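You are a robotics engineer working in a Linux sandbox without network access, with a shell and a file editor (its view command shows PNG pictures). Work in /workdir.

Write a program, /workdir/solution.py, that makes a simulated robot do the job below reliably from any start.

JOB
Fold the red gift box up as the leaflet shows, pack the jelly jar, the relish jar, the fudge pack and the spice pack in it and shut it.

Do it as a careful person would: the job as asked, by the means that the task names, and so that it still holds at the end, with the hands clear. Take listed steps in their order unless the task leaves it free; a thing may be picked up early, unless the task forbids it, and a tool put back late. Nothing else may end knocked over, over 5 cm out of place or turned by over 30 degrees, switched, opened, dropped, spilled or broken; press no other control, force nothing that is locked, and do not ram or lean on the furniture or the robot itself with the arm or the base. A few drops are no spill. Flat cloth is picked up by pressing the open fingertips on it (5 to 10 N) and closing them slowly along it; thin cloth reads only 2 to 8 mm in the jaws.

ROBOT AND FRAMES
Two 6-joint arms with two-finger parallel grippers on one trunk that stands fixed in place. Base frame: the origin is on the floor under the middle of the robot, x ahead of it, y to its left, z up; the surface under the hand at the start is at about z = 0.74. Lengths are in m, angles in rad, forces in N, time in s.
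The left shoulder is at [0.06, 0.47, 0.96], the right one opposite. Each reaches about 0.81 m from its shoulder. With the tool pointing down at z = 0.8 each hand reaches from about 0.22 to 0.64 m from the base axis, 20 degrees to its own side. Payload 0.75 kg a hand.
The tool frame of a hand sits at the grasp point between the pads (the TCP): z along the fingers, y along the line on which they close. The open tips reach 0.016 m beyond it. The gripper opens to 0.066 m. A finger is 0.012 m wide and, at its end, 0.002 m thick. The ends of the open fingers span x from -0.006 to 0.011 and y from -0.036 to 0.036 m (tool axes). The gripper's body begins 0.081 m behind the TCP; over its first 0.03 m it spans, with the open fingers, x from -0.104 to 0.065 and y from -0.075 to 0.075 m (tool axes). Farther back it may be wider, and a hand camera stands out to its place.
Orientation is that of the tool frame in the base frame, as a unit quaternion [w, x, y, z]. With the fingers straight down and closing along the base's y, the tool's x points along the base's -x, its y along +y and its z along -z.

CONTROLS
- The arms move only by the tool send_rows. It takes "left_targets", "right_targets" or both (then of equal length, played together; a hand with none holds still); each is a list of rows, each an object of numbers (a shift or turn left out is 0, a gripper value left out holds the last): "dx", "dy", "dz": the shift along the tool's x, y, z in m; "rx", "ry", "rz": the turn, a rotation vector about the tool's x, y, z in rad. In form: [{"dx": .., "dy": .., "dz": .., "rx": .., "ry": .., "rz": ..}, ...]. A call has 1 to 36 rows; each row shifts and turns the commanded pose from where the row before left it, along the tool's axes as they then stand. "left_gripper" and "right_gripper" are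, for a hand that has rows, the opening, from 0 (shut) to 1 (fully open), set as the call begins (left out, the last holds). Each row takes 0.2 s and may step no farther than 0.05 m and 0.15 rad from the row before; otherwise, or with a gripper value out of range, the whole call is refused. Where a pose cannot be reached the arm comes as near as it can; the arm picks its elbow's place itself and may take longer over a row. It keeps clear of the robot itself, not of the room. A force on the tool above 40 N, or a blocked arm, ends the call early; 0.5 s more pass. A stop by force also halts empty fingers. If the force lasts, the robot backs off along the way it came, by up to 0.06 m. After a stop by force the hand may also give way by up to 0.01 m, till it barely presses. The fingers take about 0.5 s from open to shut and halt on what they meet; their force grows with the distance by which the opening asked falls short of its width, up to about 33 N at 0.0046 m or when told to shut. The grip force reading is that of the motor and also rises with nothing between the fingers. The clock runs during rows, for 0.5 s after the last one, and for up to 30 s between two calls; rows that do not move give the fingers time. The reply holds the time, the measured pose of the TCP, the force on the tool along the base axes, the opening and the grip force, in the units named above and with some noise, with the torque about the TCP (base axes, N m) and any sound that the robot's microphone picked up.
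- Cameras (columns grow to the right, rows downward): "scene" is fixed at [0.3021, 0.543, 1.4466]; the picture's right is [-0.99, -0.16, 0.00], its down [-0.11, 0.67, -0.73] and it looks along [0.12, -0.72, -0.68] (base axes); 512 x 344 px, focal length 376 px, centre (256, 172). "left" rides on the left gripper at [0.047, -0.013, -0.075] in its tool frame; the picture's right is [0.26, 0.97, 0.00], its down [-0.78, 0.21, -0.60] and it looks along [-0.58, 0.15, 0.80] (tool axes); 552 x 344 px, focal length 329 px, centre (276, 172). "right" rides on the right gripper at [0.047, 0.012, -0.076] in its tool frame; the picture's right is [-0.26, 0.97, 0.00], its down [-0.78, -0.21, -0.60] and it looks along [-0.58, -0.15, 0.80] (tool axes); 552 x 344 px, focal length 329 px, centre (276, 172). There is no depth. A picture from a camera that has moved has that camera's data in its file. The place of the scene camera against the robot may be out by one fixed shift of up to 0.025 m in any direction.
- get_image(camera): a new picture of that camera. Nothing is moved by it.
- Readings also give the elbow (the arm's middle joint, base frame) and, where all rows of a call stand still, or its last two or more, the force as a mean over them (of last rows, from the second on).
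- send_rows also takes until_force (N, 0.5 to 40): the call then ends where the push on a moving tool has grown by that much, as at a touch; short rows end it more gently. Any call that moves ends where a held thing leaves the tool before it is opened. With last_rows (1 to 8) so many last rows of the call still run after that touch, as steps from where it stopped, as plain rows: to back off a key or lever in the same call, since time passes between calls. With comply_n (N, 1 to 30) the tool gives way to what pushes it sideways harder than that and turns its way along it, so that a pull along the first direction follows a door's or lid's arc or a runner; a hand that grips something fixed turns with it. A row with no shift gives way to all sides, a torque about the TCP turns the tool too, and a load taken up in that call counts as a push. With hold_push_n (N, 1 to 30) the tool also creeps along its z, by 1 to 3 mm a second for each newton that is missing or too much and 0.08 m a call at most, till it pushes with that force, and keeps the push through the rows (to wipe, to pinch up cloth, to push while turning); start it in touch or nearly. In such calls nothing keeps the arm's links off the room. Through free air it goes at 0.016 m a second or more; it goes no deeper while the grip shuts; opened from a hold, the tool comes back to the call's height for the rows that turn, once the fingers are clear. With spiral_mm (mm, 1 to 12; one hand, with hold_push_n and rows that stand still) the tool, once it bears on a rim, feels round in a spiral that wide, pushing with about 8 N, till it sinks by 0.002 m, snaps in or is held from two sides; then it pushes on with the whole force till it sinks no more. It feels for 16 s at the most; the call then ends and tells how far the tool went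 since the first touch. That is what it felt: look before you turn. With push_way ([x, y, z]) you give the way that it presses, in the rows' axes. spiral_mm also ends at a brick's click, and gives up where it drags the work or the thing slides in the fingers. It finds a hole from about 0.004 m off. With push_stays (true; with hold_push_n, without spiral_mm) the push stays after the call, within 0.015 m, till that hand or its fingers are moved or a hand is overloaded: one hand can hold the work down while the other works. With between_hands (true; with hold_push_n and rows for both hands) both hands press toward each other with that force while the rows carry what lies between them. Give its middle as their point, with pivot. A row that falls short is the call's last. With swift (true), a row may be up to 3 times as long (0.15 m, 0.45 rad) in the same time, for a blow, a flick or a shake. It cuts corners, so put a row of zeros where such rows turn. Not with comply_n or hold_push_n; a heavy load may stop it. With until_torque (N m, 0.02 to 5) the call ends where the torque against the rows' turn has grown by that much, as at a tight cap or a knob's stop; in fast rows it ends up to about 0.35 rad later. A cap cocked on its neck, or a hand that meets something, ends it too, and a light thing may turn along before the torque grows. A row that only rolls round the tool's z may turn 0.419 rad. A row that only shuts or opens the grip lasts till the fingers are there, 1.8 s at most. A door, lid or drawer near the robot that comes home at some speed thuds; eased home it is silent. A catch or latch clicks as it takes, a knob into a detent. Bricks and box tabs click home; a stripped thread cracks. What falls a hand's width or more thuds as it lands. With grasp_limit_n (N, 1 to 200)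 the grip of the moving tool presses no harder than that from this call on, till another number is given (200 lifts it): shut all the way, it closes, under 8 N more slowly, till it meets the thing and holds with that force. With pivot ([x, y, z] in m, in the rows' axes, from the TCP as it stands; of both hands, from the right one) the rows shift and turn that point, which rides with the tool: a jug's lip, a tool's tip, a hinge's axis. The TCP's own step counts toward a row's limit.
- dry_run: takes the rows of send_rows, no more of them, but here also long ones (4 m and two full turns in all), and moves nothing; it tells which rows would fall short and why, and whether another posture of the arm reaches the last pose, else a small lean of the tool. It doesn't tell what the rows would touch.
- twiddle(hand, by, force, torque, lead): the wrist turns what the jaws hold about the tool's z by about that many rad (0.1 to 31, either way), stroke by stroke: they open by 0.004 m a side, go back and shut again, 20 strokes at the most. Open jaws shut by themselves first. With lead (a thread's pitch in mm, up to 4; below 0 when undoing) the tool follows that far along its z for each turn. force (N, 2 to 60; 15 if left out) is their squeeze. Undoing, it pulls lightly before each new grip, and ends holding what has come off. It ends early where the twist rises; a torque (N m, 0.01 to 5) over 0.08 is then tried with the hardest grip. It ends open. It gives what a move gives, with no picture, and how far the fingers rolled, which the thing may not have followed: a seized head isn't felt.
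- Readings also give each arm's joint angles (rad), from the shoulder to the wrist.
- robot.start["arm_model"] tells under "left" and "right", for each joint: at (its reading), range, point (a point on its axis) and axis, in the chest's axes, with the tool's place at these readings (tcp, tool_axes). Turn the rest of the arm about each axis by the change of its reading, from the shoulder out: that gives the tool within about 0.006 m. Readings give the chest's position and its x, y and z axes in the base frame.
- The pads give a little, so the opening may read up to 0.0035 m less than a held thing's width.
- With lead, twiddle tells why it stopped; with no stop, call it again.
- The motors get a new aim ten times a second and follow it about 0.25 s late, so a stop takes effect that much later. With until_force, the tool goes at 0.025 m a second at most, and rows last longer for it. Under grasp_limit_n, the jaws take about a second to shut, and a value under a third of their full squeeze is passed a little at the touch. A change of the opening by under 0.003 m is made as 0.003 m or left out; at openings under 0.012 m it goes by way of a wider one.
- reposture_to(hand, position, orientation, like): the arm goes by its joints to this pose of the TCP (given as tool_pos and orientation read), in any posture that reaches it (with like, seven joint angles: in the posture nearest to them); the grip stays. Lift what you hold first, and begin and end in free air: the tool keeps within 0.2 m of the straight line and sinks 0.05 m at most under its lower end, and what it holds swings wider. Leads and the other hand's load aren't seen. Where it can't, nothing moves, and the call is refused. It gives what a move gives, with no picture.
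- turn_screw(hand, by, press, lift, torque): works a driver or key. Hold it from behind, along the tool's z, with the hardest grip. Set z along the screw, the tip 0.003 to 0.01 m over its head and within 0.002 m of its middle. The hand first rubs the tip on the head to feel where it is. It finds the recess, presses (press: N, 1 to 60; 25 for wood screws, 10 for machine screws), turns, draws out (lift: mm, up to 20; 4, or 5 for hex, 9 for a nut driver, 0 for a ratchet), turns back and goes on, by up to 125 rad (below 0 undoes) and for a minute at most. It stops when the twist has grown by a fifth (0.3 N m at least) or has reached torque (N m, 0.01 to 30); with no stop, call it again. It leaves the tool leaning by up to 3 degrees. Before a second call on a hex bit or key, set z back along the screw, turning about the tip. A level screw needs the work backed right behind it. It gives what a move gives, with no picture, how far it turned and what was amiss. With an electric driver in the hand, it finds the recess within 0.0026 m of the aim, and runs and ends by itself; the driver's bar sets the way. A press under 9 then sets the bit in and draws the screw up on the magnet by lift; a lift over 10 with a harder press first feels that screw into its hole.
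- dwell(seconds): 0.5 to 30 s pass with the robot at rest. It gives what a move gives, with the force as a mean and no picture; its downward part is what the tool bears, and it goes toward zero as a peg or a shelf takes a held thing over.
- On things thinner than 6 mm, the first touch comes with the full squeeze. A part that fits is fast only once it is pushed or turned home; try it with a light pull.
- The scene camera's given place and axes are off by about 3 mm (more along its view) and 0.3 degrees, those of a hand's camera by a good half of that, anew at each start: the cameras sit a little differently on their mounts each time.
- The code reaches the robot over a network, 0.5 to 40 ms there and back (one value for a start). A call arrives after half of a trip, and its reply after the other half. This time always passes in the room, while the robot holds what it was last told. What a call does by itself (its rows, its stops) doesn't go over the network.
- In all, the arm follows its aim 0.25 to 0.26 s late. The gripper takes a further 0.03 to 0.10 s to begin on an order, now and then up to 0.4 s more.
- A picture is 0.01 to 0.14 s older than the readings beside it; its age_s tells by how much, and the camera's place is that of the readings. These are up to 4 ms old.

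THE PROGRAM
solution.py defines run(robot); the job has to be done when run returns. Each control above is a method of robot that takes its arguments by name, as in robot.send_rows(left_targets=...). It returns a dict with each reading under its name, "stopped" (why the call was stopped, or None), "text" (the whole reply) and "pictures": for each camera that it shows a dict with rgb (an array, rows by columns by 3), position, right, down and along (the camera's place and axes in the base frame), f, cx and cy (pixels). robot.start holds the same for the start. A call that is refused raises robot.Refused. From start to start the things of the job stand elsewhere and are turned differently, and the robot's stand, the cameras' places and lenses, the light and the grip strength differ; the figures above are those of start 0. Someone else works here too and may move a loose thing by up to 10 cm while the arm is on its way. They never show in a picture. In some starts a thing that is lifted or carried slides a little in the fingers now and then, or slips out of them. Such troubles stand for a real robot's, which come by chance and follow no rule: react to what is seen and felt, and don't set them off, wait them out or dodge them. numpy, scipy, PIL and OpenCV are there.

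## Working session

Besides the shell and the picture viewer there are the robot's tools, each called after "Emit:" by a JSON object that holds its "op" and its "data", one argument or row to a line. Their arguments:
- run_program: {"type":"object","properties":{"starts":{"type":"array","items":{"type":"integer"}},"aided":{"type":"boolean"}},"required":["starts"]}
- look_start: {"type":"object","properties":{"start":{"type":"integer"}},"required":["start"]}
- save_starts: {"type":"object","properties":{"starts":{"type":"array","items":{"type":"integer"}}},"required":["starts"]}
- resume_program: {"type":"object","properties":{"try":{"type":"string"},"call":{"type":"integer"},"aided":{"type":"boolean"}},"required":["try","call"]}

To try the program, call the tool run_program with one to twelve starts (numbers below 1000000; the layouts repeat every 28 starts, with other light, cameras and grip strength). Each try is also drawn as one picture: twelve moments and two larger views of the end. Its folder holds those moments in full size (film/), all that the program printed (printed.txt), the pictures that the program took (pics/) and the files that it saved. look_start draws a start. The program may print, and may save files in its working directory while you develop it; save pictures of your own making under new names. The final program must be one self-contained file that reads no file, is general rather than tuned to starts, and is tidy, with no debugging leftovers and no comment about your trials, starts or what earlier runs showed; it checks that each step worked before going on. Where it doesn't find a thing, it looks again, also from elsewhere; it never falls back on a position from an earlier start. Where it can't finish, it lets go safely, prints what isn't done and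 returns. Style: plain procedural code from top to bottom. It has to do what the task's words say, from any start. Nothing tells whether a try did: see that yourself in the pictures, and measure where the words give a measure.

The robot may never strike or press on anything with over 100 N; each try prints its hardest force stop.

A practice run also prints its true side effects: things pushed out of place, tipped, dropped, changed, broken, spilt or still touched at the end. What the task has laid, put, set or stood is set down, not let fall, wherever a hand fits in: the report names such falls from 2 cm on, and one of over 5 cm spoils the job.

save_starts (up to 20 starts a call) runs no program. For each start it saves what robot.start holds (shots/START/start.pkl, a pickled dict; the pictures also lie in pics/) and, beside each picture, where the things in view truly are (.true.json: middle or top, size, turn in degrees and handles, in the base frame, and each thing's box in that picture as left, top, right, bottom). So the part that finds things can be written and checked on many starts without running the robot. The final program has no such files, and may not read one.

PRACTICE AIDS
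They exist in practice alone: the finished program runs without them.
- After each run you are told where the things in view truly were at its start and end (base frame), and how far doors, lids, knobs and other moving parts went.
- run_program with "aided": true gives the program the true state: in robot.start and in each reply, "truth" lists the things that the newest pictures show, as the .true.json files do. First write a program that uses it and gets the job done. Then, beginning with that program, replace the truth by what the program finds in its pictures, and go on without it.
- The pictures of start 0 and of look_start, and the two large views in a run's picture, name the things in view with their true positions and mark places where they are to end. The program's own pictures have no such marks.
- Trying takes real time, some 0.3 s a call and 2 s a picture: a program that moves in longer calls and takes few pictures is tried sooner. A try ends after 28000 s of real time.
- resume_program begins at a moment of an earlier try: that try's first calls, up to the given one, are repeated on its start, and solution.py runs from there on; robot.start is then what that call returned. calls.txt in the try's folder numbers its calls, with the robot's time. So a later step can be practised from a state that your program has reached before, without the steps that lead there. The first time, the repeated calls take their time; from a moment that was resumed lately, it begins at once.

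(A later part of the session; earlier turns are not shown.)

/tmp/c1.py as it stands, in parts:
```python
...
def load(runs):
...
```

```bash
cd /workdir; cat src/f_lid.py; ls runs/072_start40 runs/072_start40/film
```

```text
# ---------------------------------------------------------------- the lid

# Rows of: the lid's angle, the tuck flap's angle, how far from its crease a finger pushes the flap, and the finger gap.
CLOSING = [(15, 68, 0.043, 0.057), (32, 84, 0.043, 0.057), (43, 104, 0.043, 0.057), (50, 124, 0.043, 0.05), (58, 128, 0.041, 0.047),
           (66, 122, 0.034, 0.047), (73, 111, 0.025, 0.051), (79, 98, 0.016, 0.055)]


def tuck_grip(hand, lid, tuck):
    R, shift = box_panels(lid=lid, tuck=tuck)['tuck'][:2]
    return at_tip(R @ [0.296, SIDE[hand] * 0.063, CARD / 2] + shift, R @ axes_from([-cos(65), -SIDE[hand] * sin(65), 0], [0, 0, SIDE[hand]]))


def hold_tuck(robot, hand):
    """Pinches the flat tuck flap, which holds the lid for the other hand."""
    take_hold(robot, hand, lambda: tuck_grip(hand, 0, 0), 0.06, 0.05, 0.2)


def fold_wing(robot, hand):
    """Sweeps a wing of the lid round with the shut fingers, far enough for it to stay square."""
    name = hand + ' wing'
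    for _ in range(3):
        poses = [in_box(hand, (0.064 - 0.045 * sin(a), 0.087 + 0.045 * cos(a), 0.135), lean(hand, np.interp(a, [40, 110], [0, 30]), 60, 90))
                 for a in np.linspace(-30, 148, 17)]
        box['angles'][name] = 88
        sweep(robot, hand, poses, shifted(poses[0], box_way(hand, [0, 0.06, 0.03])), 0.15)
        go_home(robot, hand, 0.15)
        if look(robot, [hand], name)[name] > 72:
            return
    raise Stuck(f'the {hand} wing does not stay in')


def hold_wall(robot, hand):
    press(robot, {hand: on_wall(hand)}, {hand: 0.05}, 0.12, 14)


def crease_tuck(robot, hand):
    """Bends the pinched tuck flap square to the lid and lets it go."""
    moving(lambda s: dict(box['angles'], lid=-8 * s, tuck=98 * s))  #dev
    move(robot, hand, [tuck_grip(hand, -8 * s, 98 * s) for s in np.linspace(0, 1, 16)[1:]])
    wait(robot, SETTING / 2)
    snap(robot, 'scene'); say('  bent', hand)  #dev
    moving(lambda s: dict(box['angles'], lid=-8 + 8 * s, tuck=98 - 38 * s))  #dev
    move(robot, hand, [tuck_grip(hand, -8 + 8 * s, 98 - 38 * s) for s in np.linspace(0, 1, 6)[1:]])
    box['angles'].update(lid=0, tuck=56)
    let_go(robot, hand, 0.06)
    go_home(robot, hand, 0.2)
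    if look(robot, [hand], 'tuck')['tuck'] < 30:
        raise Stuck('the tuck flap does not stay bent')


def lid_point(name, u, lid, tuck=0):
    """A point of the outer face of the lid or the tuck flap, in the box frame."""
    R, shift = placements(np.zeros(3), np.eye(3), {'back': 90, 'lid': lid, 'tuck': tuck})[name][:2]
    return R @ [u, 0, 0] + shift


def across_lid(hand, ahead, inward):
    return turn([0, np.radians(-ahead), 0]) @ lean(hand, 0, inward, -90)


def over_corner(hand, lid, tuck, radius, opening):
    """The pose with the near fingertip on the tuck flap, so far from its crease, and the far one on the lid or above it."""
    near = lid_point('tuck', 0.2536 + radius, lid, tuck)
    far = min((lid_point('lid', u, lid) for u in np.arange(0.17, 0.24, 0.0005)), key=lambda p: abs(np.linalg.norm(p - near) - opening))
    ahead = max(10, np.degrees(np.arctan2(far[2] - near[2], far[0] - near[0])))
    return in_box(hand, near, across_lid(hand, ahead, np.interp(lid, [0, 55], [24, 12])), opening / 2)


def tuck_in(robot, hand):
    """One finger pushes the tuck flap round and in behind the front wall, the other presses the lid down."""
    lid, tuck = np.clip(box['angles']['lid'], 0, 56), np.clip(box['angles']['tuck'], 30, 64)
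    path = np.array([(lid, tuck, *CLOSING[0][2:])] + [(max(lid - 6, row[0]), *row[1:]) for row in CLOSING])
    travel(robot, {hand: raised(over_corner(hand, *path[0]), 0.025)}, {hand: path[0, 3]}, 0.26)
    for a, b in zip(path, path[1:]):
        moving(lambda s: dict(box['angles'], lid=a[0] + s * (b[0] - a[0]), tuck=a[1] + s * (b[1] - a[1])))  #dev
        move(robot, hand, [over_corner(hand, *(a + (b - a) * s)) for s in (0.25, 0.5, 0.75, 1)], b[3], 0.01)
        snap(robot, 'scene'); say('  at %d %d' % tuple(b[:2]), hand, b[3] / 2)  #dev
    on_lid = [in_box(hand, lid_point('lid', 0.205, angle), across_lid(hand, ahead, 12), -path[-1, 3] / 2) for angle, ahead in ((83, 0), (86, -5), (90, -5))]
    box['angles'].update(lid=90, tuck=90)
    move(robot, hand, on_lid, step=0.006)
    move(robot, hand, on_lid[-1:] * 3, push=DOWN * 4)
    snap(robot, 'scene'); say('  pressed', hand, -0.0275)  #dev
    wait(robot, SETTING / 4)
    move(robot, hand, [raised(on_lid[-1], 0.09)], step=0.012)
    go_home(robot, hand, 0.17)


def shut_lid(robot):
    """Steps 6 and 7 of the leaflet."""
    square_up(robot, WORK_PLACE, on_wall)
    hold_tuck(robot, 'left')
    fold_wing(robot, 'right')
    let_go(robot, 'left', 0.09)
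    find_box(robot)
    hold_tuck(robot, 'right')
    fold_wing(robot, 'left')
    mark('wings')  #dev
    hold_wall(robot, 'left')
    crease_tuck(robot, 'right')
    mark('creased')  #dev
    for _ in range(4):
        tuck_in(robot, 'right')
        let_go(robot, 'left', 0.06, 0.05)
        if find_box(robot, 'lid', 'tuck')['lid'] > 82 and box['angles']['tuck'] > 75:
            return
        hold_wall(robot, 'left')
    raise Stuck('the lid does not stay shut')


# ---------------------------------------------------------------- the job

def withdraw(robot):
    """Lets go of everything and takes both hands clear."""
    for hand in HANDS:
        if not arm[hand]['push'].any():
            restart_from_reading(hand)
        if arm[hand]['goal'][0][2] < TABLE + 0.17 or gap(hand) < 0.01:
            let_go(robot, hand, 0.07, max(0.03, gap(hand) + 0.01))
    for hand in HANDS:
        go_home(robot, hand)


def run(robot):
    steps = [('find the box, the jars and the packs', survey), ('make room on the table', clear_table), ('fold the box', fold_tray),
             ('pack the jars and the packs', pack_all), ('shut the lid', shut_lid)]
    set_up(robot)
    for done, (_, step) in enumerate(steps):
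        try:
            step(robot)
            mark('step%d' % done)  #dev
        except (Stuck, robot.Refused) as trouble:
            print(f'Stopped: {trouble}. Not done: ' + '; '.join(words for words, _ in steps[done:]) + '.')
            try:
                withdraw(robot)
            except (Stuck, robot.Refused) as further:
                print(f'The hands are not quite clear: {further}.')
            return
    print('The box is folded, packed and shut.')
runs/072_start40:
calls.txt
dev.txt
film
film.png
log.pkl
marks.pkl
moves.pkl
pics
printed.txt
solution.py
start.pkl

runs/072_start40/film:
00_0s.png
01_190s.png
02_449s.png
03_577s.png
04_644s.png
05_835s.png
06_911s.png
07_930s.png
08_939s.png
09_987s.png
10_999s.png
11_1027s.png
```

View /workdir/runs/072_start40/film.png

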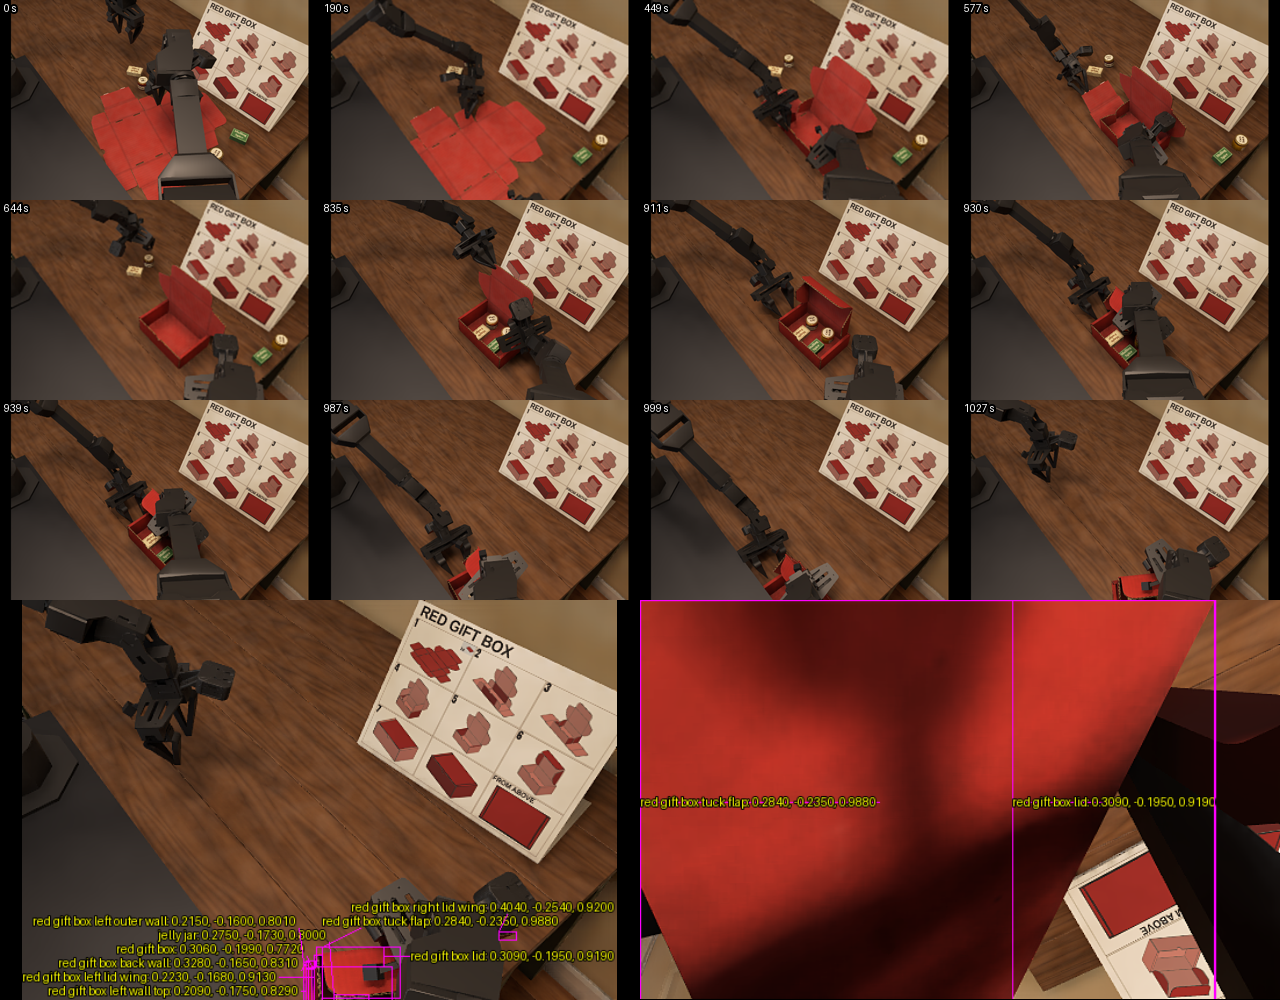

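```bash
cd /workdir; cat src/a_arm.py; cat /tmp/x2.py
```

```text
"""Folds the roll-end gift box, packs two jars and two packs in it and shuts it.

Box frame: the origin is under the middle of the floor, u points to the lid, v to the left, z up.
Moves for one hand are written with w, the distance toward that hand's own side, so they serve both.
"""
import re

from collections import defaultdict

import cv2
import numpy as np
from scipy.fft import irfft2, rfft2
from scipy.spatial import cKDTree
from scipy.spatial.transform import Rotation

HANDS = ('left', 'right')
SIDE = {'left': 1, 'right': -1}
OTHER = {'left': 'right', 'right': 'left'}
TABLE = 0.74
JOINTS = [0, 1, 3, 4, 5, 6]
FRICTION_LAG = np.array([2.8, 12, 0, 6, 2.8, 3, 3.3]) / 1000
STIFFNESS = np.array([70, 315, 300, 60, 115, 30])
FULL_GAP = 0.066
TIP = np.array([0.0038, 0, 0.016])
DOWN = np.array([0, 0, -1.0])

arm = {'left': {}, 'right': {}}
sounds = []
box = {'origin': None, 'axes': None, 'angles': {}}


class Stuck(Exception):
    """A step could not be done."""


# ---------------------------------------------------------------- geometry

def turn(vector):
    return cv2.Rodrigues(np.asarray(vector, float))[0]


def turn_between(R0, R1):
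    return Rotation.from_matrix(R0.T @ R1).as_rotvec()


def unit(vector):
    return np.asarray(vector, float) / np.linalg.norm(vector)


def axes_from(z, y):
    z = unit(z)
    y = unit(y - z * np.dot(y, z))
    return np.column_stack([np.cross(y, z), y, z])


def yawed(degrees):
    return turn([0, 0, np.radians(degrees)])


def sin(degrees):
    return np.sin(np.radians(degrees))


def cos(degrees):
    return np.cos(np.radians(degrees))


def lean(hand, ahead, inward, yaw=0):
    """Tool axes: pointing down and so many degrees ahead and inward, the hand's back yawed inward."""
    side = SIDE[hand]
    return axes_from([sin(ahead) / cos(ahead), -side * sin(inward) / cos(inward), -1], yawed(-side * yaw)[:, 1])


def at_tip(point, R, finger=0.0):
    """Tool pose that puts the fingertip lying `finger` along the tool's y at a point."""
    return np.asarray(point, float) - R @ (TIP + [0, finger, 0]), R


def in_box(hand, point, R, finger=0.0):
    """Like at_tip, for (u, w, z) and axes in the box frame; finger > 0 is the one on the hand's own side."""
    side = SIDE[hand]
    return at_tip(box['origin'] + box['axes'] @ (np.array(point) * [1, side, 1]), box['axes'] @ R, side * finger)


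# ---------------------------------------------------------------- arms

def forward(hand, q):
    """Tool position and axes, and a point and the direction of each joint's axis."""
    model = arm[hand]['model']
    R, shift, points, axes = np.eye(3), arm[hand]['chest'], [], []
    for j in JOINTS:
        axis, point = unit(model['axis'][j]), np.array(model['point'][j])
        points.append(R @ point + shift)
        axes.append(R @ axis)
        step = turn(axis * (q[j] - model['at'][j]))
        R, shift = R @ step, shift + R @ (point - step @ point)
    return R @ model['tcp'] + shift, R @ arm[hand]['tool_axes'], np.array(points), np.array(axes)


def joint_limits(hand, margin):
    low, high = np.array(arm[hand]['model']['range']).T
    return np.minimum(low + margin, high), np.maximum(high - margin, low)


def inverse(hand, pose, q):
    """Joint angles near q for a tool pose, and the distance by which they miss it."""
    q = np.array(q, float)
    low, high = (limits[JOINTS] for limits in joint_limits(hand, 0.03))
    for _ in range(60):
        p, R, points, axes = forward(hand, q)
        miss = np.r_[pose[0] - p, 0.2 * R @ turn_between(R, pose[1])]
        if np.linalg.norm(miss) < 2e-5:
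            break
        J = np.hstack([np.cross(axes, p - points), 0.2 * axes]).T
        for _ in range(2):
            step = J.T @ np.linalg.solve(J @ J.T + 1e-5 * np.eye(6), miss)
            J = J * np.where(step > 0, q[JOINTS] < high, q[JOINTS] > low)
        q[JOINTS] = np.clip(q[JOINTS] + step * 0.3 / max(0.3, np.abs(step).max()), low, high)
    return q, np.linalg.norm(miss)


def posture(hand, pose, slack=0.001):
    """Joint angles for a pose with the elbow up and the wrist bent down; None if there are none."""
    for roll in (0.0, 1.8, -1.8):
        q, miss = inverse(hand, pose, [0.7, 0.4, 0, 1.3, 0, 1.2, roll])
        if miss < slack and q[5] > 0 and abs(q[4]) < 2.3:
            return q
    return None


def read_pose(hand):
    reading = arm[hand]['reading']
    return np.array(reading['tool_pos']), Rotation.from_quat(np.roll(reading['orientation'], -1)).as_matrix()


def true_pose(hand):
    """The read pose, corrected by the joint offsets found with the hand's camera."""
    q = np.array(arm[hand]['reading']['joint angles'])
    p, R = forward(hand, q + arm[hand]['offsets'])[:2]
    return read_pose(hand)[0] + p - forward(hand, q)[0], R


def gap(hand):
    return arm[hand]['reading']['finger_gap']


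def take_readings(reply):
    sounds.extend(['click'] * reply.get('text', '').count('click'))
    for hand in HANDS:
        for name in ('tool_pos', 'orientation', 'joint angles', 'finger_gap', 'wrist_force'):
            if f'{hand}_{name}' in reply:
                arm[hand]['reading'][name] = reply[f'{hand}_{name}']


def anchor(hand):
    """Takes the hand's next rows from where it is read to be; for a hand that touches nothing."""
    state = arm[hand]
    q = inverse(hand, read_pose(hand), state['reading']['joint angles'])[0]
    state.update(q=q + state['offsets'], aim=q + state['offsets'], push=np.zeros(3),
                 command=forward(hand, q + FRICTION_LAG * state['way'])[:2])


def restart_from_reading(hand):
    arm[hand].update(way=np.zeros(7), goal=true_pose(hand))
    anchor(hand)


def set_up(robot):
    for hand in HANDS:
        model = robot.start['arm_model'][hand]
        arm[hand].update(model=model, chest=np.array(robot.start['chest position']), reading={}, offsets=np.zeros(7),
                         tool_axes=Rotation.from_matrix(np.array(model['tool_axes']).T).as_matrix(), mount=np.zeros(6))
    take_readings(robot.start)
    for hand in HANDS:
        restart_from_reading(hand)


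def line(start, end, step=0.035):
    rotation = turn_between(start[1], end[1])
    count = int(np.ceil(max(np.linalg.norm(end[0] - start[0]) / step, np.linalg.norm(rotation) / 0.12, 1)))
    return [(start[0] + (end[0] - start[0]) * s, start[1] @ turn(rotation * s)) for s in np.arange(1, count + 1) / count]


def through(hand, poses, step=0.035, start=None):
    """Rows of poses along straight lines through the given ones."""
    rows = [start or arm[hand]['goal']]
    for pose in poses:
        rows += line(rows[-1], pose, step)
    return rows[1:]


def swing(hand, pose, start=None):
    """Rows of poses along a straight line, the wrist turning the way that its joints allow."""
    start = start or arm[hand]['goal']
    q0, q1 = inverse(hand, start, arm[hand]['q'])[0], posture(hand, pose)
    if q1 is None:
        q1 = posture(hand, pose, 0.025)
    if q1 is None:
        raise Stuck(f'the {hand} hand cannot reach {np.round(pose[0], 2)}')
    shares = np.linspace(0, 1, 61)
    fine = [(start[0] + (pose[0] - start[0]) * s, forward(hand, q0 + (q1 - q0) * s)[1]) for s in shares]
    cost = np.cumsum([0] + [max(np.linalg.norm(b[0] - a[0]) / 0.04, np.linalg.norm(turn_between(a[1], b[1])) / 0.12, 1e-6)
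                            for a, b in zip(fine, fine[1:])])
    marks = np.interp(np.linspace(0, cost[-1], int(np.ceil(cost[-1])) + 1)[1:-1], cost, shares)
    return [(start[0] + (pose[0] - start[0]) * s, forward(hand, q0 + (q1 - q0) * s)[1]) for s in marks] + [pose]


def rows_for(hand, poses, pushes):
    """Rows for true poses: the joint offsets are taken out, and the joints' friction and give under the push are led."""
    state, rows = arm[hand], []
    for pose, push in zip(poses, pushes):
        q = inverse(hand, pose, state['q'])[0]
        points, axes = forward(hand, q)[2:]
        aim = q.copy()
        aim[JOINTS] += np.cross(axes, pose[0] + pose[1] @ TIP - points) @ push / STIFFNESS
        state['way'] = np.clip(state['way'] + (aim - state['aim']) / 0.0015, -1, 1)
        p0, R0 = state['command']
        p, R = forward(hand, np.clip(aim - state['offsets'] + FRICTION_LAG * state['way'], *joint_limits(hand, 0.005)))[:2]
        shift, rotation = R0.T @ (p - p0), turn_between(R0, R)
        share = min(1, 0.0495 / (np.linalg.norm(shift) + 1e-9), 0.149 / (np.linalg.norm(rotation) + 1e-9))
        rows.append(dict(zip(('dx', 'dy', 'dz', 'rx', 'ry', 'rz'), (share * np.r_[shift, rotation]).tolist())))
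        state.update(q=q, aim=aim, goal=pose, push=push, command=(p0 + R0 @ shift * share, R0 @ turn(rotation * share)))
    return rows


def drive(robot, paths, gaps=None, pushes=None, carrying=False, **options):
    """Plays rows of poses for one hand or both, with the given finger gaps. True unless it was stopped.
    A hand's push is the force that it is to exert: one for each row, or one that it takes up over the first three."""
    count = max(len(poses) for poses in paths.values())
    forces = {}
    for hand in paths:
        push, held = np.array((pushes or {}).get(hand, (0, 0, 0)), float), arm[hand]['push']
        forces[hand] = list(push) if push.ndim == 2 else [held + (push - held) * share for share in np.linspace(0, 1, min(count, 3) + 1)[1:]]
    first, stops = 0, 0
    while first < count:
        call, part = dict(options), slice(first, min(count, first + 36))
        for hand, poses in paths.items():
            call[hand + '_targets'] = rows_for(hand, (poses + poses[-1:] * count)[part], (forces[hand] + forces[hand][-1:] * count)[part])
            if gaps and hand in gaps:
                call[hand + '_gripper'] = float(np.clip(gaps[hand] / FULL_GAP, 0, 1))
        reply = robot.send_rows(**call)
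        take_readings(reply)
        if reply['stopped'] or 'reach' in reply['text']:
            for hand in paths:
                restart_from_reading(hand)
        if reply['stopped']:
            for hand in set(HANDS) - set(paths):
                renew_push(robot, hand)
        card_slid_off = re.search(r'row (\d+).*left the tool', reply['stopped'] or '')
        if card_slid_off and not carrying and stops < 3:
            first, stops = first + int(card_slid_off[1]) - 1, stops + 1
        elif reply['stopped']:
            return False
        else:
            first = part.stop
    return True


def renew_push(robot, hand):
    """A stop makes both hands go slack: the one that stood still takes up its push again."""
    push = arm[hand]['push']
    restart_from_reading(hand)
    if push.any():
        move(robot, hand, [arm[hand]['goal']] * 4, push=push)


def move(robot, hand, poses, opening=None, step=0.035, push=(0, 0, 0), **options):
    return drive(robot, {hand: through(hand, poses, step)}, None if opening is None else {hand: opening}, {hand: push}, **options)


def shifted(pose, shift):
    return pose[0] + shift, pose[1]


def raised(pose, height):
    return shifted(pose, [0, 0, height])


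def wait(robot, seconds):
    take_readings(robot.dwell(seconds=seconds))


def drawn_back(pose, distance):
    return shifted(pose, -distance * pose[1][:, 2])
exec(open('/workdir/dev/rep.py').read())
ims=[]
for a in sys.argv[1:]:
    run,cs=a.split(':'); r=Rep(run)
    for c in cs.split(','):
        l=r.L[r.index(int(c))]; im=cv2.imdecode(l['pic']['rgb'],1); im=np.uint8(255*(im/255)**.7)
        im=cv2.resize(im,(414,258)); cv2.putText(im,run[-7:]+' '+c+l['cam'][0],(3,12),0,.45,(0,255,255)); ims.append(im)
sheet(ims,3)
```

```bash
cd /workdir; cat src/c_find.py; sed -n 448,475p runs/072_start40/calls.txt | cut -c1-150
```

```text
# ---------------------------------------------------------------- finding the jars and packs

SIZES = {'jelly jar': (0.043, 0.043, 0.04), 'relish jar': (0.043, 0.043, 0.04),
         'fudge pack': (0.06, 0.036, 0.02), 'spice pack': (0.055, 0.036, 0.02)}
items = {}
table = {}


def thing(name, place, yaw, tipped=False):
    """A jar or pack with the middle of its foot at a place; a jar that is tipped lies on its side, along its y axis."""
    return dict(place=place, yaw=yaw, tipped=tipped, round='jar' in name and not tipped, size=np.array(SIZES[name])[[0, 1 + tipped, 2 - tipped]])


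def outside(item, points):
    """How far points lie outside a thing's footprint; below zero inside it."""
    if item['round']:
        return np.linalg.norm((points - item['place'])[..., :2], axis=-1) - item['size'][0] / 2
    return (np.abs((points - item['place']) @ yawed(item['yaw']))[..., :2] - item['size'][:2] / 2).max(-1)


def cylinder(radius, *heights):
    return np.array([[radius * cos(a), radius * sin(a), z] for a in range(0, 360, 15) for z in heights])


JAR = {'body': cylinder(0.0215, -0.02, 0.01), 'lid': cylinder(0.0205, 0.01, 0.02), 'label': cylinder(0.0165, 0.02)}
CUBE = np.array([[x, y, z] for x in (-0.5, 0.5) for y in (-0.5, 0.5) for z in (-0.5, 0.5)])


def part_colours(view, name):
    """How well, from 0 to 2, each pixel's colour fits each part of a thing, and the thing as a whole. White may be glare, or the leaflet."""
    if view.get('sought') != name:
        tint, blue, pale = view['tint'], view['blue'], view['tint'] > PALE
        if name == 'spice pack':
            parts = dict.fromkeys(('body', 'edge', 'whole'), (tint > 2 * PALE) & (view['red'] < -0.095))
        elif name == 'fudge pack':
            cream = pale & (tint < 0.45) & (blue < 0.27)
            parts = dict(body=np.maximum(cream, pale / 2), edge=cream, whole=np.maximum(cream, pale / 2))
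        else:
            gold, filling = (tint - blue / 2 > 0.12) & (blue < 0.05), (tint < -0.25) & (blue > 0.42) | (blue < -0.75)
            parts = dict(body=np.maximum(filling | (tint < -0.15) & (view['light'] < 0.5), pale / 2), lid=gold, label=pale & (blue > 0.12), edge=gold | filling,
                         whole=np.maximum(gold | filling | pale & (blue < 0.33), pale / 2))
        view.update(sought=name, fits={part: np.uint8(2 * fit) for part, fit in parts.items()})
    return view['fits']


def part_shapes(name, yaw, tipped, eye, cell):
    """How a thing's parts, and the strip outside its edge, cover the level of its top as seen from an eye, given from that top."""
    R, half = yawed(yaw) @ turn([tipped * np.pi / 2, 0, 0]), round(0.06 / cell)
    parts = list(JAR.items()) if 'jar' in name else [('body', CUBE * SIZES[name])]
    drawn = np.zeros((2 * half + 1,) * 2, np.uint8)
    for number, (_, corners) in list(enumerate(parts, 1))[::1 if R[:, 2] @ eye > 0.01 else -1]:
        rays = corners @ R.T - [0, 0, SIZES[name][2 - tipped] / 2] - eye
        cells = (eye - rays * eye[2] / rays[:, 2:])[:, 1::-1] / cell + half
        cv2.fillConvexPoly(drawn, cv2.convexHull(np.int32(np.round(8 * cells))), number, shift=3)
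    beyond, within = (cv2.distanceTransform(np.uint8(mask), cv2.DIST_L2, 3) * cell for mask in (drawn == 0, drawn > 0))
    shapes = {part: (drawn == number) * np.minimum(within / 0.004, 1) for number, (part, _) in enumerate(parts, 1)}
    return dict(shapes, edge=np.minimum(beyond / 0.006, 1) * (beyond < 0.012))


def unhidden(view):
    """The pixels in which no wall of the box can be hiding a thing."""
    return (view['red'] < 0.2) | (box['angles']['back'] < 45)


def level_colours(view, name, points, cell, close):
    """For each part: at which of some level points the view agrees with it, and which it shows at all. Empty if it shows next to none."""
    maps, seen = {}, shown(view, unhidden(view) | close, points)
    for part, fit in part_colours(view, name).items() if seen.mean() > 0.05 else ():
        hit = cv2.morphologyEx(shown(view, fit, points) / 2, cv2.MORPH_CLOSE, disc(1 if part == 'lid' else int(0.008 / cell) | 1))
        maps[part] = np.maximum(seen - hit, 0) if part == 'edge' else hit, np.maximum(seen, hit)
    return maps


def trust(view, points):
    return (view['place'][2] - points[..., 2]) ** 2 / np.linalg.norm(points - view['place'], axis=-1) ** 3


def match(views, name, around, span, tipped):
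    """(score, thing) for the yaw, and the place within a span of a point, at which the views look most like the thing."""
    close = len(views) == 1
    cell, top = 0.001 if close else 0.002, around + [0, 0, SIZES[name][2 - tipped]]
    places, level = grid(around, span, cell), grid(top, span + 0.06, cell)
    size = (cv2.getOptimalDFTSize(len(level)),) * 2
    maps = [(view, level_colours(view, name, level, cell, close)) for view in views]
    maps = [(view, {part: rfft2(np.float32(pair), size) for part, pair in colours.items()}) for view, colours in maps if colours]
    allowed = np.all([outside(item, places) > 0.008 for other, item in items.items() if other != name], 0)
    yaws = range(0, 180, 3 if close else 9) if 'pack' in name else range(0, 360, 8 if close else 20) if tipped else [0]
    found = [(0, None)]
    for yaw in yaws if maps else ():
        overlaps, areas, shares = defaultdict(float), defaultdict(float), []
        for view, spectra in maps:
            weight = float(cell ** 2 * (1 if close else trust(view, top)))
            for part, shape in part_shapes(name, yaw, tipped, view['place'] - top, cell).items():
                overlaps[part] += weight * spectra[part] * rfft2(shape, size).conj()
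                areas[part] += shape.sum() * cell ** 2 / len(maps) + 1e-9
        for part, area in areas.items():
            hits, seen = irfft2(overlaps[part], size)[:, :len(places), :len(places)]
            shares.append(0.02 + np.maximum(hits, 0) / np.maximum(seen, area * (0.4 if close else 1.3)))
        weights = [min(area / 0.0012, 1) if part == 'body' else dict(lid=0.5, label=0).get(part, 1) if tipped else 1 for part, area in areas.items()]
        scores = allowed * (1 - 0.05 * tipped) * np.exp(np.average(np.log(shares), 0, weights))
        found.append((scores.max(), thing(name, places.reshape(-1, 3)[scores.argmax()], yaw, tipped)))
        found[-1][1]['parts'] = ' '.join('%s%.2f' % (p[:2], s.ravel()[scores.argmax()]) for p, s in zip(areas, shares))  #dev
    return max(found, key=lambda pair: pair[0])


def likely_places(views, name, around, span):
    """The places within a span of a point where the views best agree on a patch of the thing's colours and size."""
    points = grid(around + [0, 0, 0.7 * SIZES[name][2]], span + 0.03, 0.003)
    votes = sum(trust(view, points) * shown(view, part_colours(view, name)['whole'], points) / 2 for view in views)
    weights = sum(trust(view, points) * shown(view, unhidden(view), points) for view in views)
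    share = np.float32(np.minimum(votes / np.maximum(weights, 0.6), 1))
    patch = cv2.GaussianBlur(share, (0, 0), 3) - cv2.GaussianBlur(share, (0, 0), 9)
    peaks = (patch == cv2.dilate(patch, disc(11))) & (patch > 0.06) & (np.abs(points - [0.49, 0, 0])[..., :2] < [0.25, 0.47]).all(-1)
    return [np.array([*point[:2], TABLE]) for point in points[peaks][np.argsort(-patch[peaks])[:16]]]


def best_match(name, found):
    """The thing of the best of some matches; None if that is not good enough."""
    DEV['found'] = found; DEV['score'] = max([0] + [f[0] for f in found])  #dev
    return max([(0.6 if 'jar' in name else 0.82, None)] + found, key=lambda pair: pair[0])[1]


def stances(name):
    return (False, True) if 'jar' in name else (False,)


def locate(views, name, around, span):
    """Finds a thing on the table, within a span of a point; None if the views don't show it."""
    return best_match(name, [match(views, name, place, 0.018, tipped) for place in likely_places(views, name, around, span) for tipped in stances(name)])


def yellowness(views, place):
    """How yellow the side of a jar is in the view that shows it best: the relish is yellow, the jelly dark red."""
    side, most = place + [0, 0, 0.006] + 0.021 * np.array([yawed(a)[0] for a in range(0, 360, 10)]), 0
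    for view in views:
        most = max(most, np.percentile(shown(view, -view['blue'], side), 90))
    return most


def find_items(views):
    """Finds the four things on the table. True if the views show them all."""
    items.clear()
    for name in reversed(SIZES):
        found = locate(views, name, np.array([0.48, 0, TABLE]), 0.55)
        if not found:
            return False
        items[name] = found
    items['jelly jar'], items['relish jar'] = sorted((items['jelly jar'], items['relish jar']), key=lambda jar: yellowness(views, jar['place']))
    return True


def map_table(views):
    """Finds how far the table reaches to each side, and the foot of the leaflet at its back."""
    points = grid(np.array([0.5, 0, TABLE]), 0.6, 0.005)
    x, y = points[:, 0, 0], points[0, :, 1]
    bare, seen, steps, pairs = 0, 1e-6, 0, 1e-6
    for view in views:
        clear = shown(view, np.ones_like(view['red']), points) > 0.99
        bare, seen = bare + shown(view, view['tint'] < PALE, points), seen + clear
        if view['camera'] in HANDS:
            colour = np.log(cv2.blur(sample(np.float32(view['rgb']), project(view, points)), (1, 9)) + 5)
            usable = cv2.erode(np.uint8(clear & (shown(view, view['red'], points) < 0.15)), np.ones((9, 5)))
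            steps, pairs = steps + np.abs(np.roll(colour, 2, 1) - np.roll(colour, -2, 1)).max(2) * usable, pairs + usable
    near = np.min([outside(item, points) for item in items.values()], 0)
    known = (pairs > 0.5) & (near > 0.015) & (points[..., 0] > 0.3) & (points[..., 0] < 0.72)
    edge = np.array([np.percentile(column[rows], 35) if rows.sum() > 8 else 1 for column, rows in zip((steps / pairs).T, known.T)])
    DEV['edge'] = y, edge  #dev
    for hand, side in SIDE.items():
        used = max([0.235] + [side * item['place'][1] for item in items.values()])
        table[hand] = used, min([0.5] + list(side * y[(side * y > used + 0.025) & (edge > 0.15)]))
    taken = (bare < 0.25 * seen) & (seen > 0.5) & (near > 0.015) & (points[..., 0] > 0.55) & (y > -table['right'][1]) & (y < table['left'][1])
    taken = cv2.morphologyEx(np.uint8(taken), cv2.MORPH_OPEN, np.ones((2, 3)))
    feet = np.array([[x[column.argmax()], across, TABLE] for column, across in zip(taken.T, y) if column.any()] + [[1.1, 0, TABLE]])
    table['leaflet'] = np.vstack([feet + [0.25 * height, 0, height] for height in np.arange(0, 0.25, 0.015)])


# ---------------------------------------------------------------- looking

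SURVEY = [(0.33, 0.19, 1.00, -20, 0, 10), (0.27, 0.26, 0.96, -25, 30, 10), (0.41, 0.20, 0.91, 10, 35, -10), (0.36, 0.12, 0.88, 30, 15, 10),
          (0.47, 0.13, 0.90, 15, 0, 135), (0.29, 0.22, 0.94, 25, -10, 130), (0.37, 0.30, 0.97, 15, -5, 5)]
LOOKOUTS = [(0.30, 0.27, 0.92, 5, 5, 45), (0.33, 0.30, 1.00, 5, 10, 25), (0.40, 0.32, 0.97, 20, -5, 5), (0.29, 0.30, 0.98, -20, 10, 30)]
SEARCH = [(0.39, 0.35, 1.03, -15, 0, 30), (0.40, 0.33, 1.01, -10, -20, 25), (0.27, 0.36, 1.03, -10, 10, 50), *LOOKOUTS]


def lookout(hand, x, w, z, *angles):
    return np.array([x, SIDE[hand] * w, z]), lean(hand, *angles)


def rest_pose(hand):
    return lookout(hand, *LOOKOUTS[0])


def views_from(robot, places, hands=HANDS):
    views = []
    for place in places:
        travel(robot, {hand: lookout(hand, *place) for hand in hands}, dict.fromkeys(hands, FULL_GAP), 0.14)
        views += [take_view(robot, hand) for hand in hands]
    return views


def survey(robot):
    """Finds the blank and, with it as a target, where the hands and the cameras truly are; then all the rest."""
    views = views_from(robot, SURVEY)
    for more in (LOOKOUTS, None):
        box.update(origin=np.array([0.3, 0, TABLE]), axes=np.eye(3), angles=dict.fromkeys(CREASES, 0))
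        rough_box(views[:4], range(-60, 61, 2))
        fit_arms(views[:4], (40, 40, 25, 12))
        if fit_arms(views, (40, 25, 12, 8, 5, 4, 3)) > 0.55:
            break
        if not more:
            raise Stuck('the flat box is not to be found')
        views = views_from(robot, SURVEY[:2] + more + SURVEY[2:])
    for hand in HANDS:
        anchor(hand)
        arm[hand]['goal'] = true_pose(hand)
    scene, blank = take_view(robot, 'scene'), dict(box)
    scene_error[:] = fit_box([scene], slack=(1e-5, 1e-5), camera_slack=(0.015, 0.005))[1]
    box.update(blank)
    for places in (SEARCH[:4], SEARCH[4:]):
        views += views_from(robot, places) + [take_view(robot, 'scene')]
        if find_items(views + [scene]):
            map_table(views + [scene])
            return
    raise Stuck('not all four things are to be found')


def measure(views, doubtful):
    """Fits the box to the views, the doubtful creases at any angle. Gives the share of its rim that fits."""
    share = fit_box(views)[0]
    for name in doubtful:
        rough_crease(views, name)
    return fit_box(views, doubtful)[0] if doubtful else share


def look(robot, hands, *doubtful):
    """Follows the box with the scene camera and those of the given hands. Gives the creases' angles."""
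    measure([take_view(robot, camera) for camera in ('scene', *hands)], doubtful)
    return box['angles']


def find_box(robot, *doubtful):
    """Finds the box, wherever it has got to, with both hands out of the way. Gives the creases' angles."""
    expected = dict(box, angles=dict(box['angles']))
    for place in LOOKOUTS:
        views = views_from(robot, [place]) + [take_view(robot, 'scene')]
        fits = []
        for afresh in (False, True):
            box.update(expected, angles=dict(expected['angles']))
            if afresh:
                rough_box(views, range(-42, 43, 3))
            fits.append((measure([dict(view) for view in views], doubtful), dict(box)))
            if fits[0][0] > 0.8:
                break
        share, best = max(fits, key=lambda fit: fit[0])
        DEV['share'] = share  #dev
        if share > 0.55:
            box.update(best)
            return box['angles']
    raise Stuck('the box is not to be found in the shape that it should have')
448 787.1 s send_rows
449 790.5 s send_rows
450 791.9 s send_rows
451 795.9 s send_rows
452 808.4 s dwell
453 808.4 s get_image
454 810.2 s send_rows
455 813.6 s send_rows
456 813.6 s get_image
457 813.7 s get_image
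458 817.3 s send_rows
459 818.7 s send_rows
460 822.6 s send_rows
461 835.2 s dwell
462 835.2 s get_image
463 837.0 s send_rows
464 840.4 s send_rows
465 840.4 s get_image
466 840.5 s get_image
467 841.6 s send_rows
468 843.4 s send_rows
469 848.8 s send_rows
470 848.9 s get_image
471 849.0 s get_image
472 849.0 s get_image
473 849.9 s send_rows
474 855.1 s send_rows
475 856.4 s send_rows
```

```bash
cd /workdir; cat dev/rep.py; for r in runs/072_* runs/070_* runs/069_*; do echo $r $(awk '/== step3/{f=1} f' $r/dev.txt | grep -E "over|look share" | sed -E 's/.*over \[ *([0-9. -]+)\].*(rw=[0-9-]+).*\| ([0-9]+ [0-9-]+).*/O[\1] \2 \3;/; s/.*(\*[a-z]+[+-][0-9]+).*/\1;/' | tr -s ' ' | cut -c1-60); done
```

```text
"""Replays logged pictures through the vision code."""
import sys,glob,pickle,copy,time,numpy as np,cv2
from PIL import Image
exec(''.join(open(f).read() for f in sorted(glob.glob('/workdir/src/*.py'))))
np.set_printoptions(precision=2,suppress=True,linewidth=200)
out=print
class Rep:
    def __init__(s,run):
        s.d=sorted(glob.glob('/workdir/runs/'+run))[-1]; s.n=int(s.d.split('start')[-1]); s.L=pickle.load(open(s.d+'/log.pkl','rb'))
        s.start=pickle.load(open(s.d+'/start.pkl','rb')); s.i=0; TRUTH.clear()
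    def get_image(s,camera=None):
        l=s.L[s.i]; s.i+=1; assert camera==l['cam'],(camera,l['cam'])
        for h in HANDS:
            arm[h]['reading']=copy.deepcopy(l['arm'][h]['reading'])
        TRUTH.update(l['truth']); DEV['seen']=l['seen']
        return {'pictures':{camera:dict(l['pic'],rgb=cv2.imdecode(l['pic']['rgb'],1))}}
    def view(s,i): s.i=i; return take_view(s,s.L[i]['cam'])
    def index(s,call): return [l['n'] for l in s.L].index(call)
    def at(s,call,count=1):
        """the mind before the count pictures that end with this call, and those views"""
        i=s.index(call); recall(s.L[i-count+1]); return [s.view(k) for k in range(i-count+1,i+1)]
    def survey(s):
        global travel,anchor,map_table
        travel=lambda *a,**k:True; anchor=lambda h:None; m=map_table
        def keep(v): s.views=v; m(v)
        map_table=keep; set_up(s); scene_error[:]=0; wood.clear(); s.i=0; note(s.start)
        try: survey(s)
        finally: map_table=m
        return s.views
def overlay(view,placed=None):
    im=np.uint8(255*(np.clip(view['rgb'],0,255)/255)**.7); im[view['clear']<.5]//=2; im[view['clear']<.5,2]+=60
    pts,px,nr,pn=rim(view,placed or box_panels())
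    for x,y in px: im[int(round(y)),int(round(x))]=(0,255,255)
    return cv2.copyMakeBorder(im,0,0,0,552-im.shape[1],cv2.BORDER_CONSTANT)
def sheet(ims,cols=3,f='a'):
    ims=ims+[ims[0]*0]*(-len(ims)%cols); Image.fromarray(np.vstack([np.hstack(ims[i:i+cols]) for i in range(0,len(ims),cols)])).save('/workdir/v/%s.png'%f)
runs/072_start13 O[41.2 48.5 132.4] rw=153 421 2; *rw+0; O[40.6 49.6 132.4] rw=91 419 -2; *lw-2; *tuck-2;
runs/072_start18 O[40.7 48.3 133. ] rw=155 424 3; *rw+7; O[42.7 48.6 132. ] rw=93 424 1; *lw-2; *tuck+1;
runs/072_start23 O[40.4 47.4 133.2] rw=153 430 9; *rw-2; O[41.5 47.9 133.8] rw=91 428 4; *lw+3; *tuck-2;
runs/072_start25 O[40.8 48. 133. ] rw=154 424 -2; *rw+1; O[41.4 47.9 133. ] rw=92 422 -3; *lw+4; *tuck-1;
runs/072_start34 O[37.6 44.5 131.7] rw=154 418 3; *rw-2; O[40.7 49.7 135.1] rw=92 417 1; *lw+2; *tuck-0;
runs/072_start36 O[40.8 49.4 132.8] rw=154 426 5; *rw+2; O[40.3 46.4 133.5] rw=92 425 3; *lw+1; *tuck-0;
runs/072_start38 O[39.4 47.8 134.9] rw=152 420 8; *rw+5; O[39.6 50.1 132.1] rw=90 419 5; *lw-1; *tuck-2;
runs/072_start40 O[62.7 72.8 132.8] rw=53 415 23; *rw-2; O[37.3 46.8 133.1] rw=126 419 3; *rw+21; O[38.4 48.1 133.3] rw=75 416 -1; *lw+4; *tuck-2;
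runs/072_start52 O[39.6 47.7 134.2] rw=156 424 11; *rw+2; O[41.1 48.7 133.9] rw=93 423 10; *lw+3; *tuck+0;
runs/072_start7 O[38. 49.2 132. ] rw=153 410 10; *rw-2; O[41.2 48.5 132.7] rw=92 409 8; *lw+3; *tuck-42;
runs/070_start13
runs/070_start18
runs/070_start22 O[37.7 49.7 131.8] rw=149 415 4; *rw+2; O[41.4 50.4 134.1] rw=89 415 1; *lw+2; *tuck+3;
runs/070_start23
runs/070_start25
runs/070_start38
runs/070_start40
runs/070_start47 O[40. 48.7 132.3] rw=150 437 5; *rw+7; O[40.6 47.6 133.4] rw=90 436 2; *lw+1; *tuck-2;
runs/070_start52
runs/070_start7
runs/069_start15 O[41.3 48.8 132. ] rw=156 424 3; *rw+8; O[42.5 49.4 133.2] rw=93 423 0; *lw+4; *tuck+13;
runs/069_start20 O[39.9 51.4 133.1] rw=150 421 2; *rw+2; O[38.1 47. 132.8] rw=90 420 0; *lw-3; *tuck-1;awk: fatal: cannot open file `runs/070_start13/dev.txt' for reading: No such file or directory
awk: fatal: cannot open file `runs/070_start18/dev.txt' for reading: No such file or directory
awk: fatal: cannot open file `runs/070_start23/dev.txt' for reading: No such file or directory
awk: fatal: cannot open file `runs/070_start25/dev.txt' for reading: No such file or directory
awk: fatal: cannot open file `runs/070_start38/dev.txt' for reading: No such file or directory
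awk: fatal: cannot open file `runs/070_start52/dev.txt' for reading: No such file or directory
awk: fatal: cannot open file `runs/070_start7/dev.txt' for reading: No such file or directory
```

```bash
cd /workdir; python3 /tmp/x2.py 072_start40:448,453,456,457,462,465,466,470,471,472,484,485; grep -n "def sweep" -A22 src/d_fold.py; grep -n "def take_hold" -A22 src/*.py | cut -d- -f3-; grep -n "def let_go" -A14 src/*.py | cut -d- -f3-;  grep -n "def press" -A24 src/*.py | cut -d- -f3-; grep -n "def rough_crease" -A18 src/*.py | cut -d- -f3-
```

```text
233:def sweep(robot, hand, poses, approach, height):
234-    """Pushes a flap round with the shut fingers, holds it until the crease has set and draws back."""
235-    travel(robot, {hand: approach}, {hand: 0}, height)
236-    move(robot, hand, poses[:1], step=0.02)
237-    move(robot, hand, poses)
238-    wait(robot, SETTING)
239-    snap(robot, 'scene'); say('  over', hand)  #dev
240-    back = poses[::-2][:4]
241-    move(robot, hand, back + [drawn_back(back[-1], 0.06)])
242-
243-
244-def fold_ear(robot, hand, end):
245-    way, poses = WAY[end], []
246-    hinge = way * (0.064 + 0.026 * cos(box['angles'][end]))
247-    for a in np.linspace(-25, 143, 17):
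248-        point = (hinge - way * 0.047 * sin(a), 0.095 + 0.047 * cos(a), 0.027)
249-        if end == 'back':
250-            poses.append(in_box(hand, point, lean(hand, np.interp(a, [40, 110], [5, 14]), 51, np.interp(a, [30, 120], [190, 165]))))
251-        else:
252-            poses.append(in_box(hand, point, lean(hand, 0, 22, -80)))
253-    box['angles'][f'{hand} {end} ear'] = 90
254-    sweep(robot, hand, poses, drawn_back(poses[0], 0.05), 0.13)
255-
src/d_fold.py:148:def take_hold(robot, hand, grip, distance, opening, height):
    """Pinches a standing panel at the pose that a function gives, coming from a distance along the fingers."""
    for _ in range(3):
        travel(robot, {hand: drawn_back(grip(), distance)}, {hand: opening}, height)
        if pinch(robot, hand, grip()):
            return
        let_go(robot, hand, distance, opening)
        look(robot, [hand], 'front', 'back')
    raise Stuck(f'the {hand} hand gets no hold of the box')


# ---------------------------------------------------------------- the front and back walls

WAY = {'back': 1, 'front': -1}
# For each wall, rows of: its angle, its ear's angle and how far the box has slid ahead. The ear's angle keeps the wrist in its range.
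BENDS = {'back': [(0, 48, 0), (30, 43, 0), (60, 28, 0.015), (90, 6, 0.07), (120, -16, 0.135), (146, -31, 0.14)],
         'front': [(0, 80, 0), (30, 76, 0), (60, 50, 0), (90, 12, 0), (120, -14, 0), (156, -34, 0)]}


def ear_grip(hand, end, wall, ear, ahead=0.0, inset=0.022):
    """The pose that holds the hand's ear of the front or back wall, with the creases at these angles and the box so far ahead."""
    side, way, name = SIDE[hand], WAY[end], f'{hand} {end} ear'
    R, shift = placements(box['origin'] + [ahead, 0, 0], box['axes'], {end: wall, name: ear})[name][:2]
src/d_fold.py:26:def let_go(robot, hand, distance, opening=0.04):
    """Eases off, opens the fingers and draws back along them."""
    pose = arm[hand]['goal']
    move(robot, hand, [pose] * 2)
    move(robot, hand, [pose, pose, drawn_back(pose, distance)], opening, grasp_limit_n=200)
    anchor(hand)


def press(robot, poses, gaps=None, height=0.10, force=16):
    """Sets the fingertips of one hand or both on the card and presses down."""
    travel(robot, {hand: raised(pose, 0.01) for hand, pose in poses.items()}, gaps, height)
    paths = {hand: line(raised(pose, 0.01), pose, 0.005) + [pose] * 3 for hand, pose in poses.items()}
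    drive(robot, paths, None, {hand: [DOWN * force * share for share in (0, 0, 0.4, 0.8, 1)] for hand in poses})
    for _ in range(3):
        lacks = {hand: force + 5 - arm[hand]['reading']['wrist_force'][2] for hand in poses}
src/d_fold.py:34:def press(robot, poses, gaps=None, height=0.10, force=16):
    """Sets the fingertips of one hand or both on the card and presses down."""
    travel(robot, {hand: raised(pose, 0.01) for hand, pose in poses.items()}, gaps, height)
    paths = {hand: line(raised(pose, 0.01), pose, 0.005) + [pose] * 3 for hand, pose in poses.items()}
    drive(robot, paths, None, {hand: [DOWN * force * share for share in (0, 0, 0.4, 0.8, 1)] for hand in poses})
    for _ in range(3):
        lacks = {hand: force + 5 - arm[hand]['reading']['wrist_force'][2] for hand in poses}
        paths = {hand: [arm[hand]['goal']] * 3 for hand in poses if abs(lacks[hand]) > 6}
        if not paths:
            break
        drive(robot, paths, None, {hand: arm[hand]['push'] + DOWN * 0.7 * lacks[hand] for hand in paths})


def bearing(hand, point):
    """Direction in degrees and distance of a point, or of many, from the hand's shoulder."""
    away = (point - forward(hand, arm[hand]['q'])[2][0])[..., :2]
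    return np.degrees(np.arctan2(away[..., 1], away[..., 0])), np.linalg.norm(away, axis=-1)


def fingertips_on(hand, point):
    """The pose with the shut fingertips at a point, leaning away from the shoulder the more the farther off it is."""
    heading, distance = bearing(hand, point)
    return at_tip(point, yawed(heading) @ lean(hand, np.interp(distance, [0.42, 0.7], [5, 33]), 0))


src/b_see.py:289:def rough_crease(views, name):
    """Sets a crease to the angle at which the box best covers the red; where the views can't tell, it stays as expected.
    What is not red counts double, as the leaflet has red on it too."""
    def covered(angle):
        placed = box_panels(**{name: angle})
        return sum((silhouette(view, placed) * areas).sum() for view, areas in zip(views, votes)) - 4e-6 * abs(angle - box['angles'][name])
    votes = [np.minimum(red_votes(view), 2 * red_votes(view)) * view['clear'] * (np.linalg.norm(view['place'] - box['origin']) / view['f']) ** 2
             for view in views]
    box['angles'][name] = max(np.arange(0, 110, 6.0), key=covered)


def fit_box(views, doubtful=(), slack=(0.015, 0.06), camera_slack=None):
    """Fits the box's place, its creases and a small error of each camera to its rim in the views.
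    Gives the share of the rim that lies where it should, and the last camera's error."""
    spread = [slack[0], slack[0], slack[1]] + [0.3 if name in doubtful else 0.04 for name in CREASES]
    first = len(spread)
    for view in views:
        spread += np.repeat(camera_slack or ((0.002, 0.008) if view['camera'] in HANDS else (0.0005, 0.0003)), 3).tolist()
    state = np.zeros(len(spread))Traceback (most recent call last):
  File "/tmp/x2.py", line 6, in <module>
    l=r.L[r.index(int(c))]; im=cv2.imdecode(l['pic']['rgb'],1); im=np.uint8(255*(im/255)**.7)
          ~~~~~~~^^^^^^^^
  File "<string>", line 18, in index
ValueError: 448 is not in list
```

View /workdir/v/a.png

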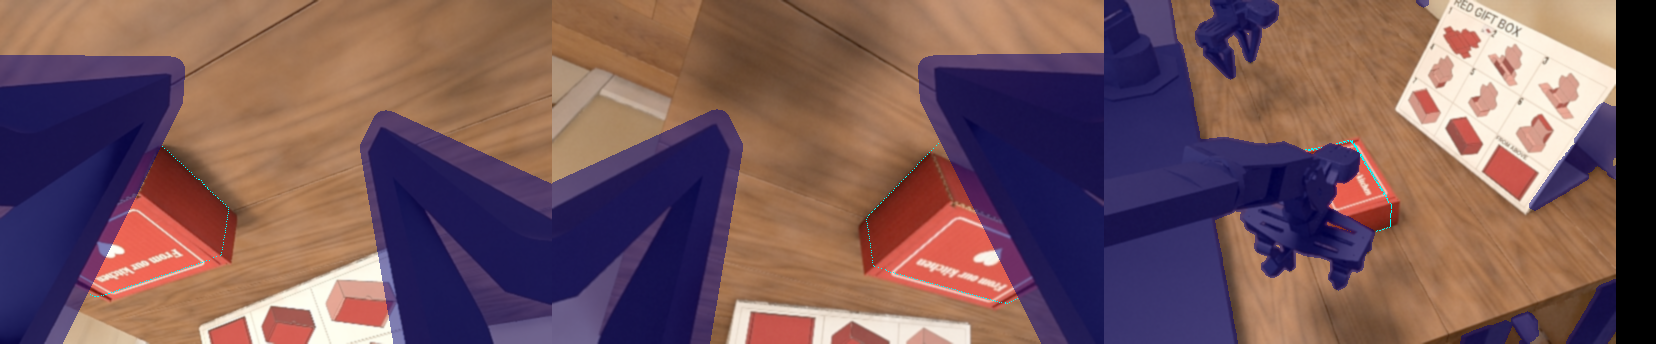

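```bash
cd /workdir; python3 - <<'E'
import pickle
L=pickle.load(open('runs/072_start40/log.pkl','rb'))
print([(l['n'],l['cam']) for l in L if 440<l['n']<500])
E
python3 /tmp/x2.py 072_start40:456,457,465,466,470,471,472,484,485; ls runs/072_start40/pics | tail -60 | tr '\n' ' '
```

```text
[(442, 'left'), (443, 'right'), (444, 'scene'), (453, 'scene'), (456, 'scene'), (457, 'right'), (462, 'scene'), (465, 'scene'), (466, 'right'), (470, 'left'), (471, 'right'), (472, 'scene'), (481, 'scene'), (484, 'scene'), (485, 'left'), (491, 'scene'), (496, 'scene'), (497, 'right')]
524_scene.json 524_scene.png 529_scene.json 529_scene.png 530_right.json 530_right.png 534_scene.json 534_scene.png 536_scene.json 536_scene.png 538_scene.json 538_scene.png 542_scene.json 542_scene.png 546_scene.json 546_scene.png 548_scene.json 548_scene.png 550_scene.json 550_scene.png 552_scene.json 552_scene.png 555_scene.json 555_scene.png 565_left.json 565_left.png 566_right.json 566_right.png 567_scene.json 567_scene.png 569_left.json 569_left.png 570_right.json 570_right.png 571_scene.json 571_scene.png 573_left.json 573_left.png 574_right.json 574_right.png 575_scene.json 575_scene.png 582_scene.json 582_scene.png 584_scene.json 584_scene.png 586_scene.json 586_scene.png 590_scene.json 590_scene.png 594_scene.json 594_scene.png 596_scene.json 596_scene.png 598_scene.json 598_scene.png 600_scene.json 600_scene.png 604_scene.json 604_scene.png 
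```

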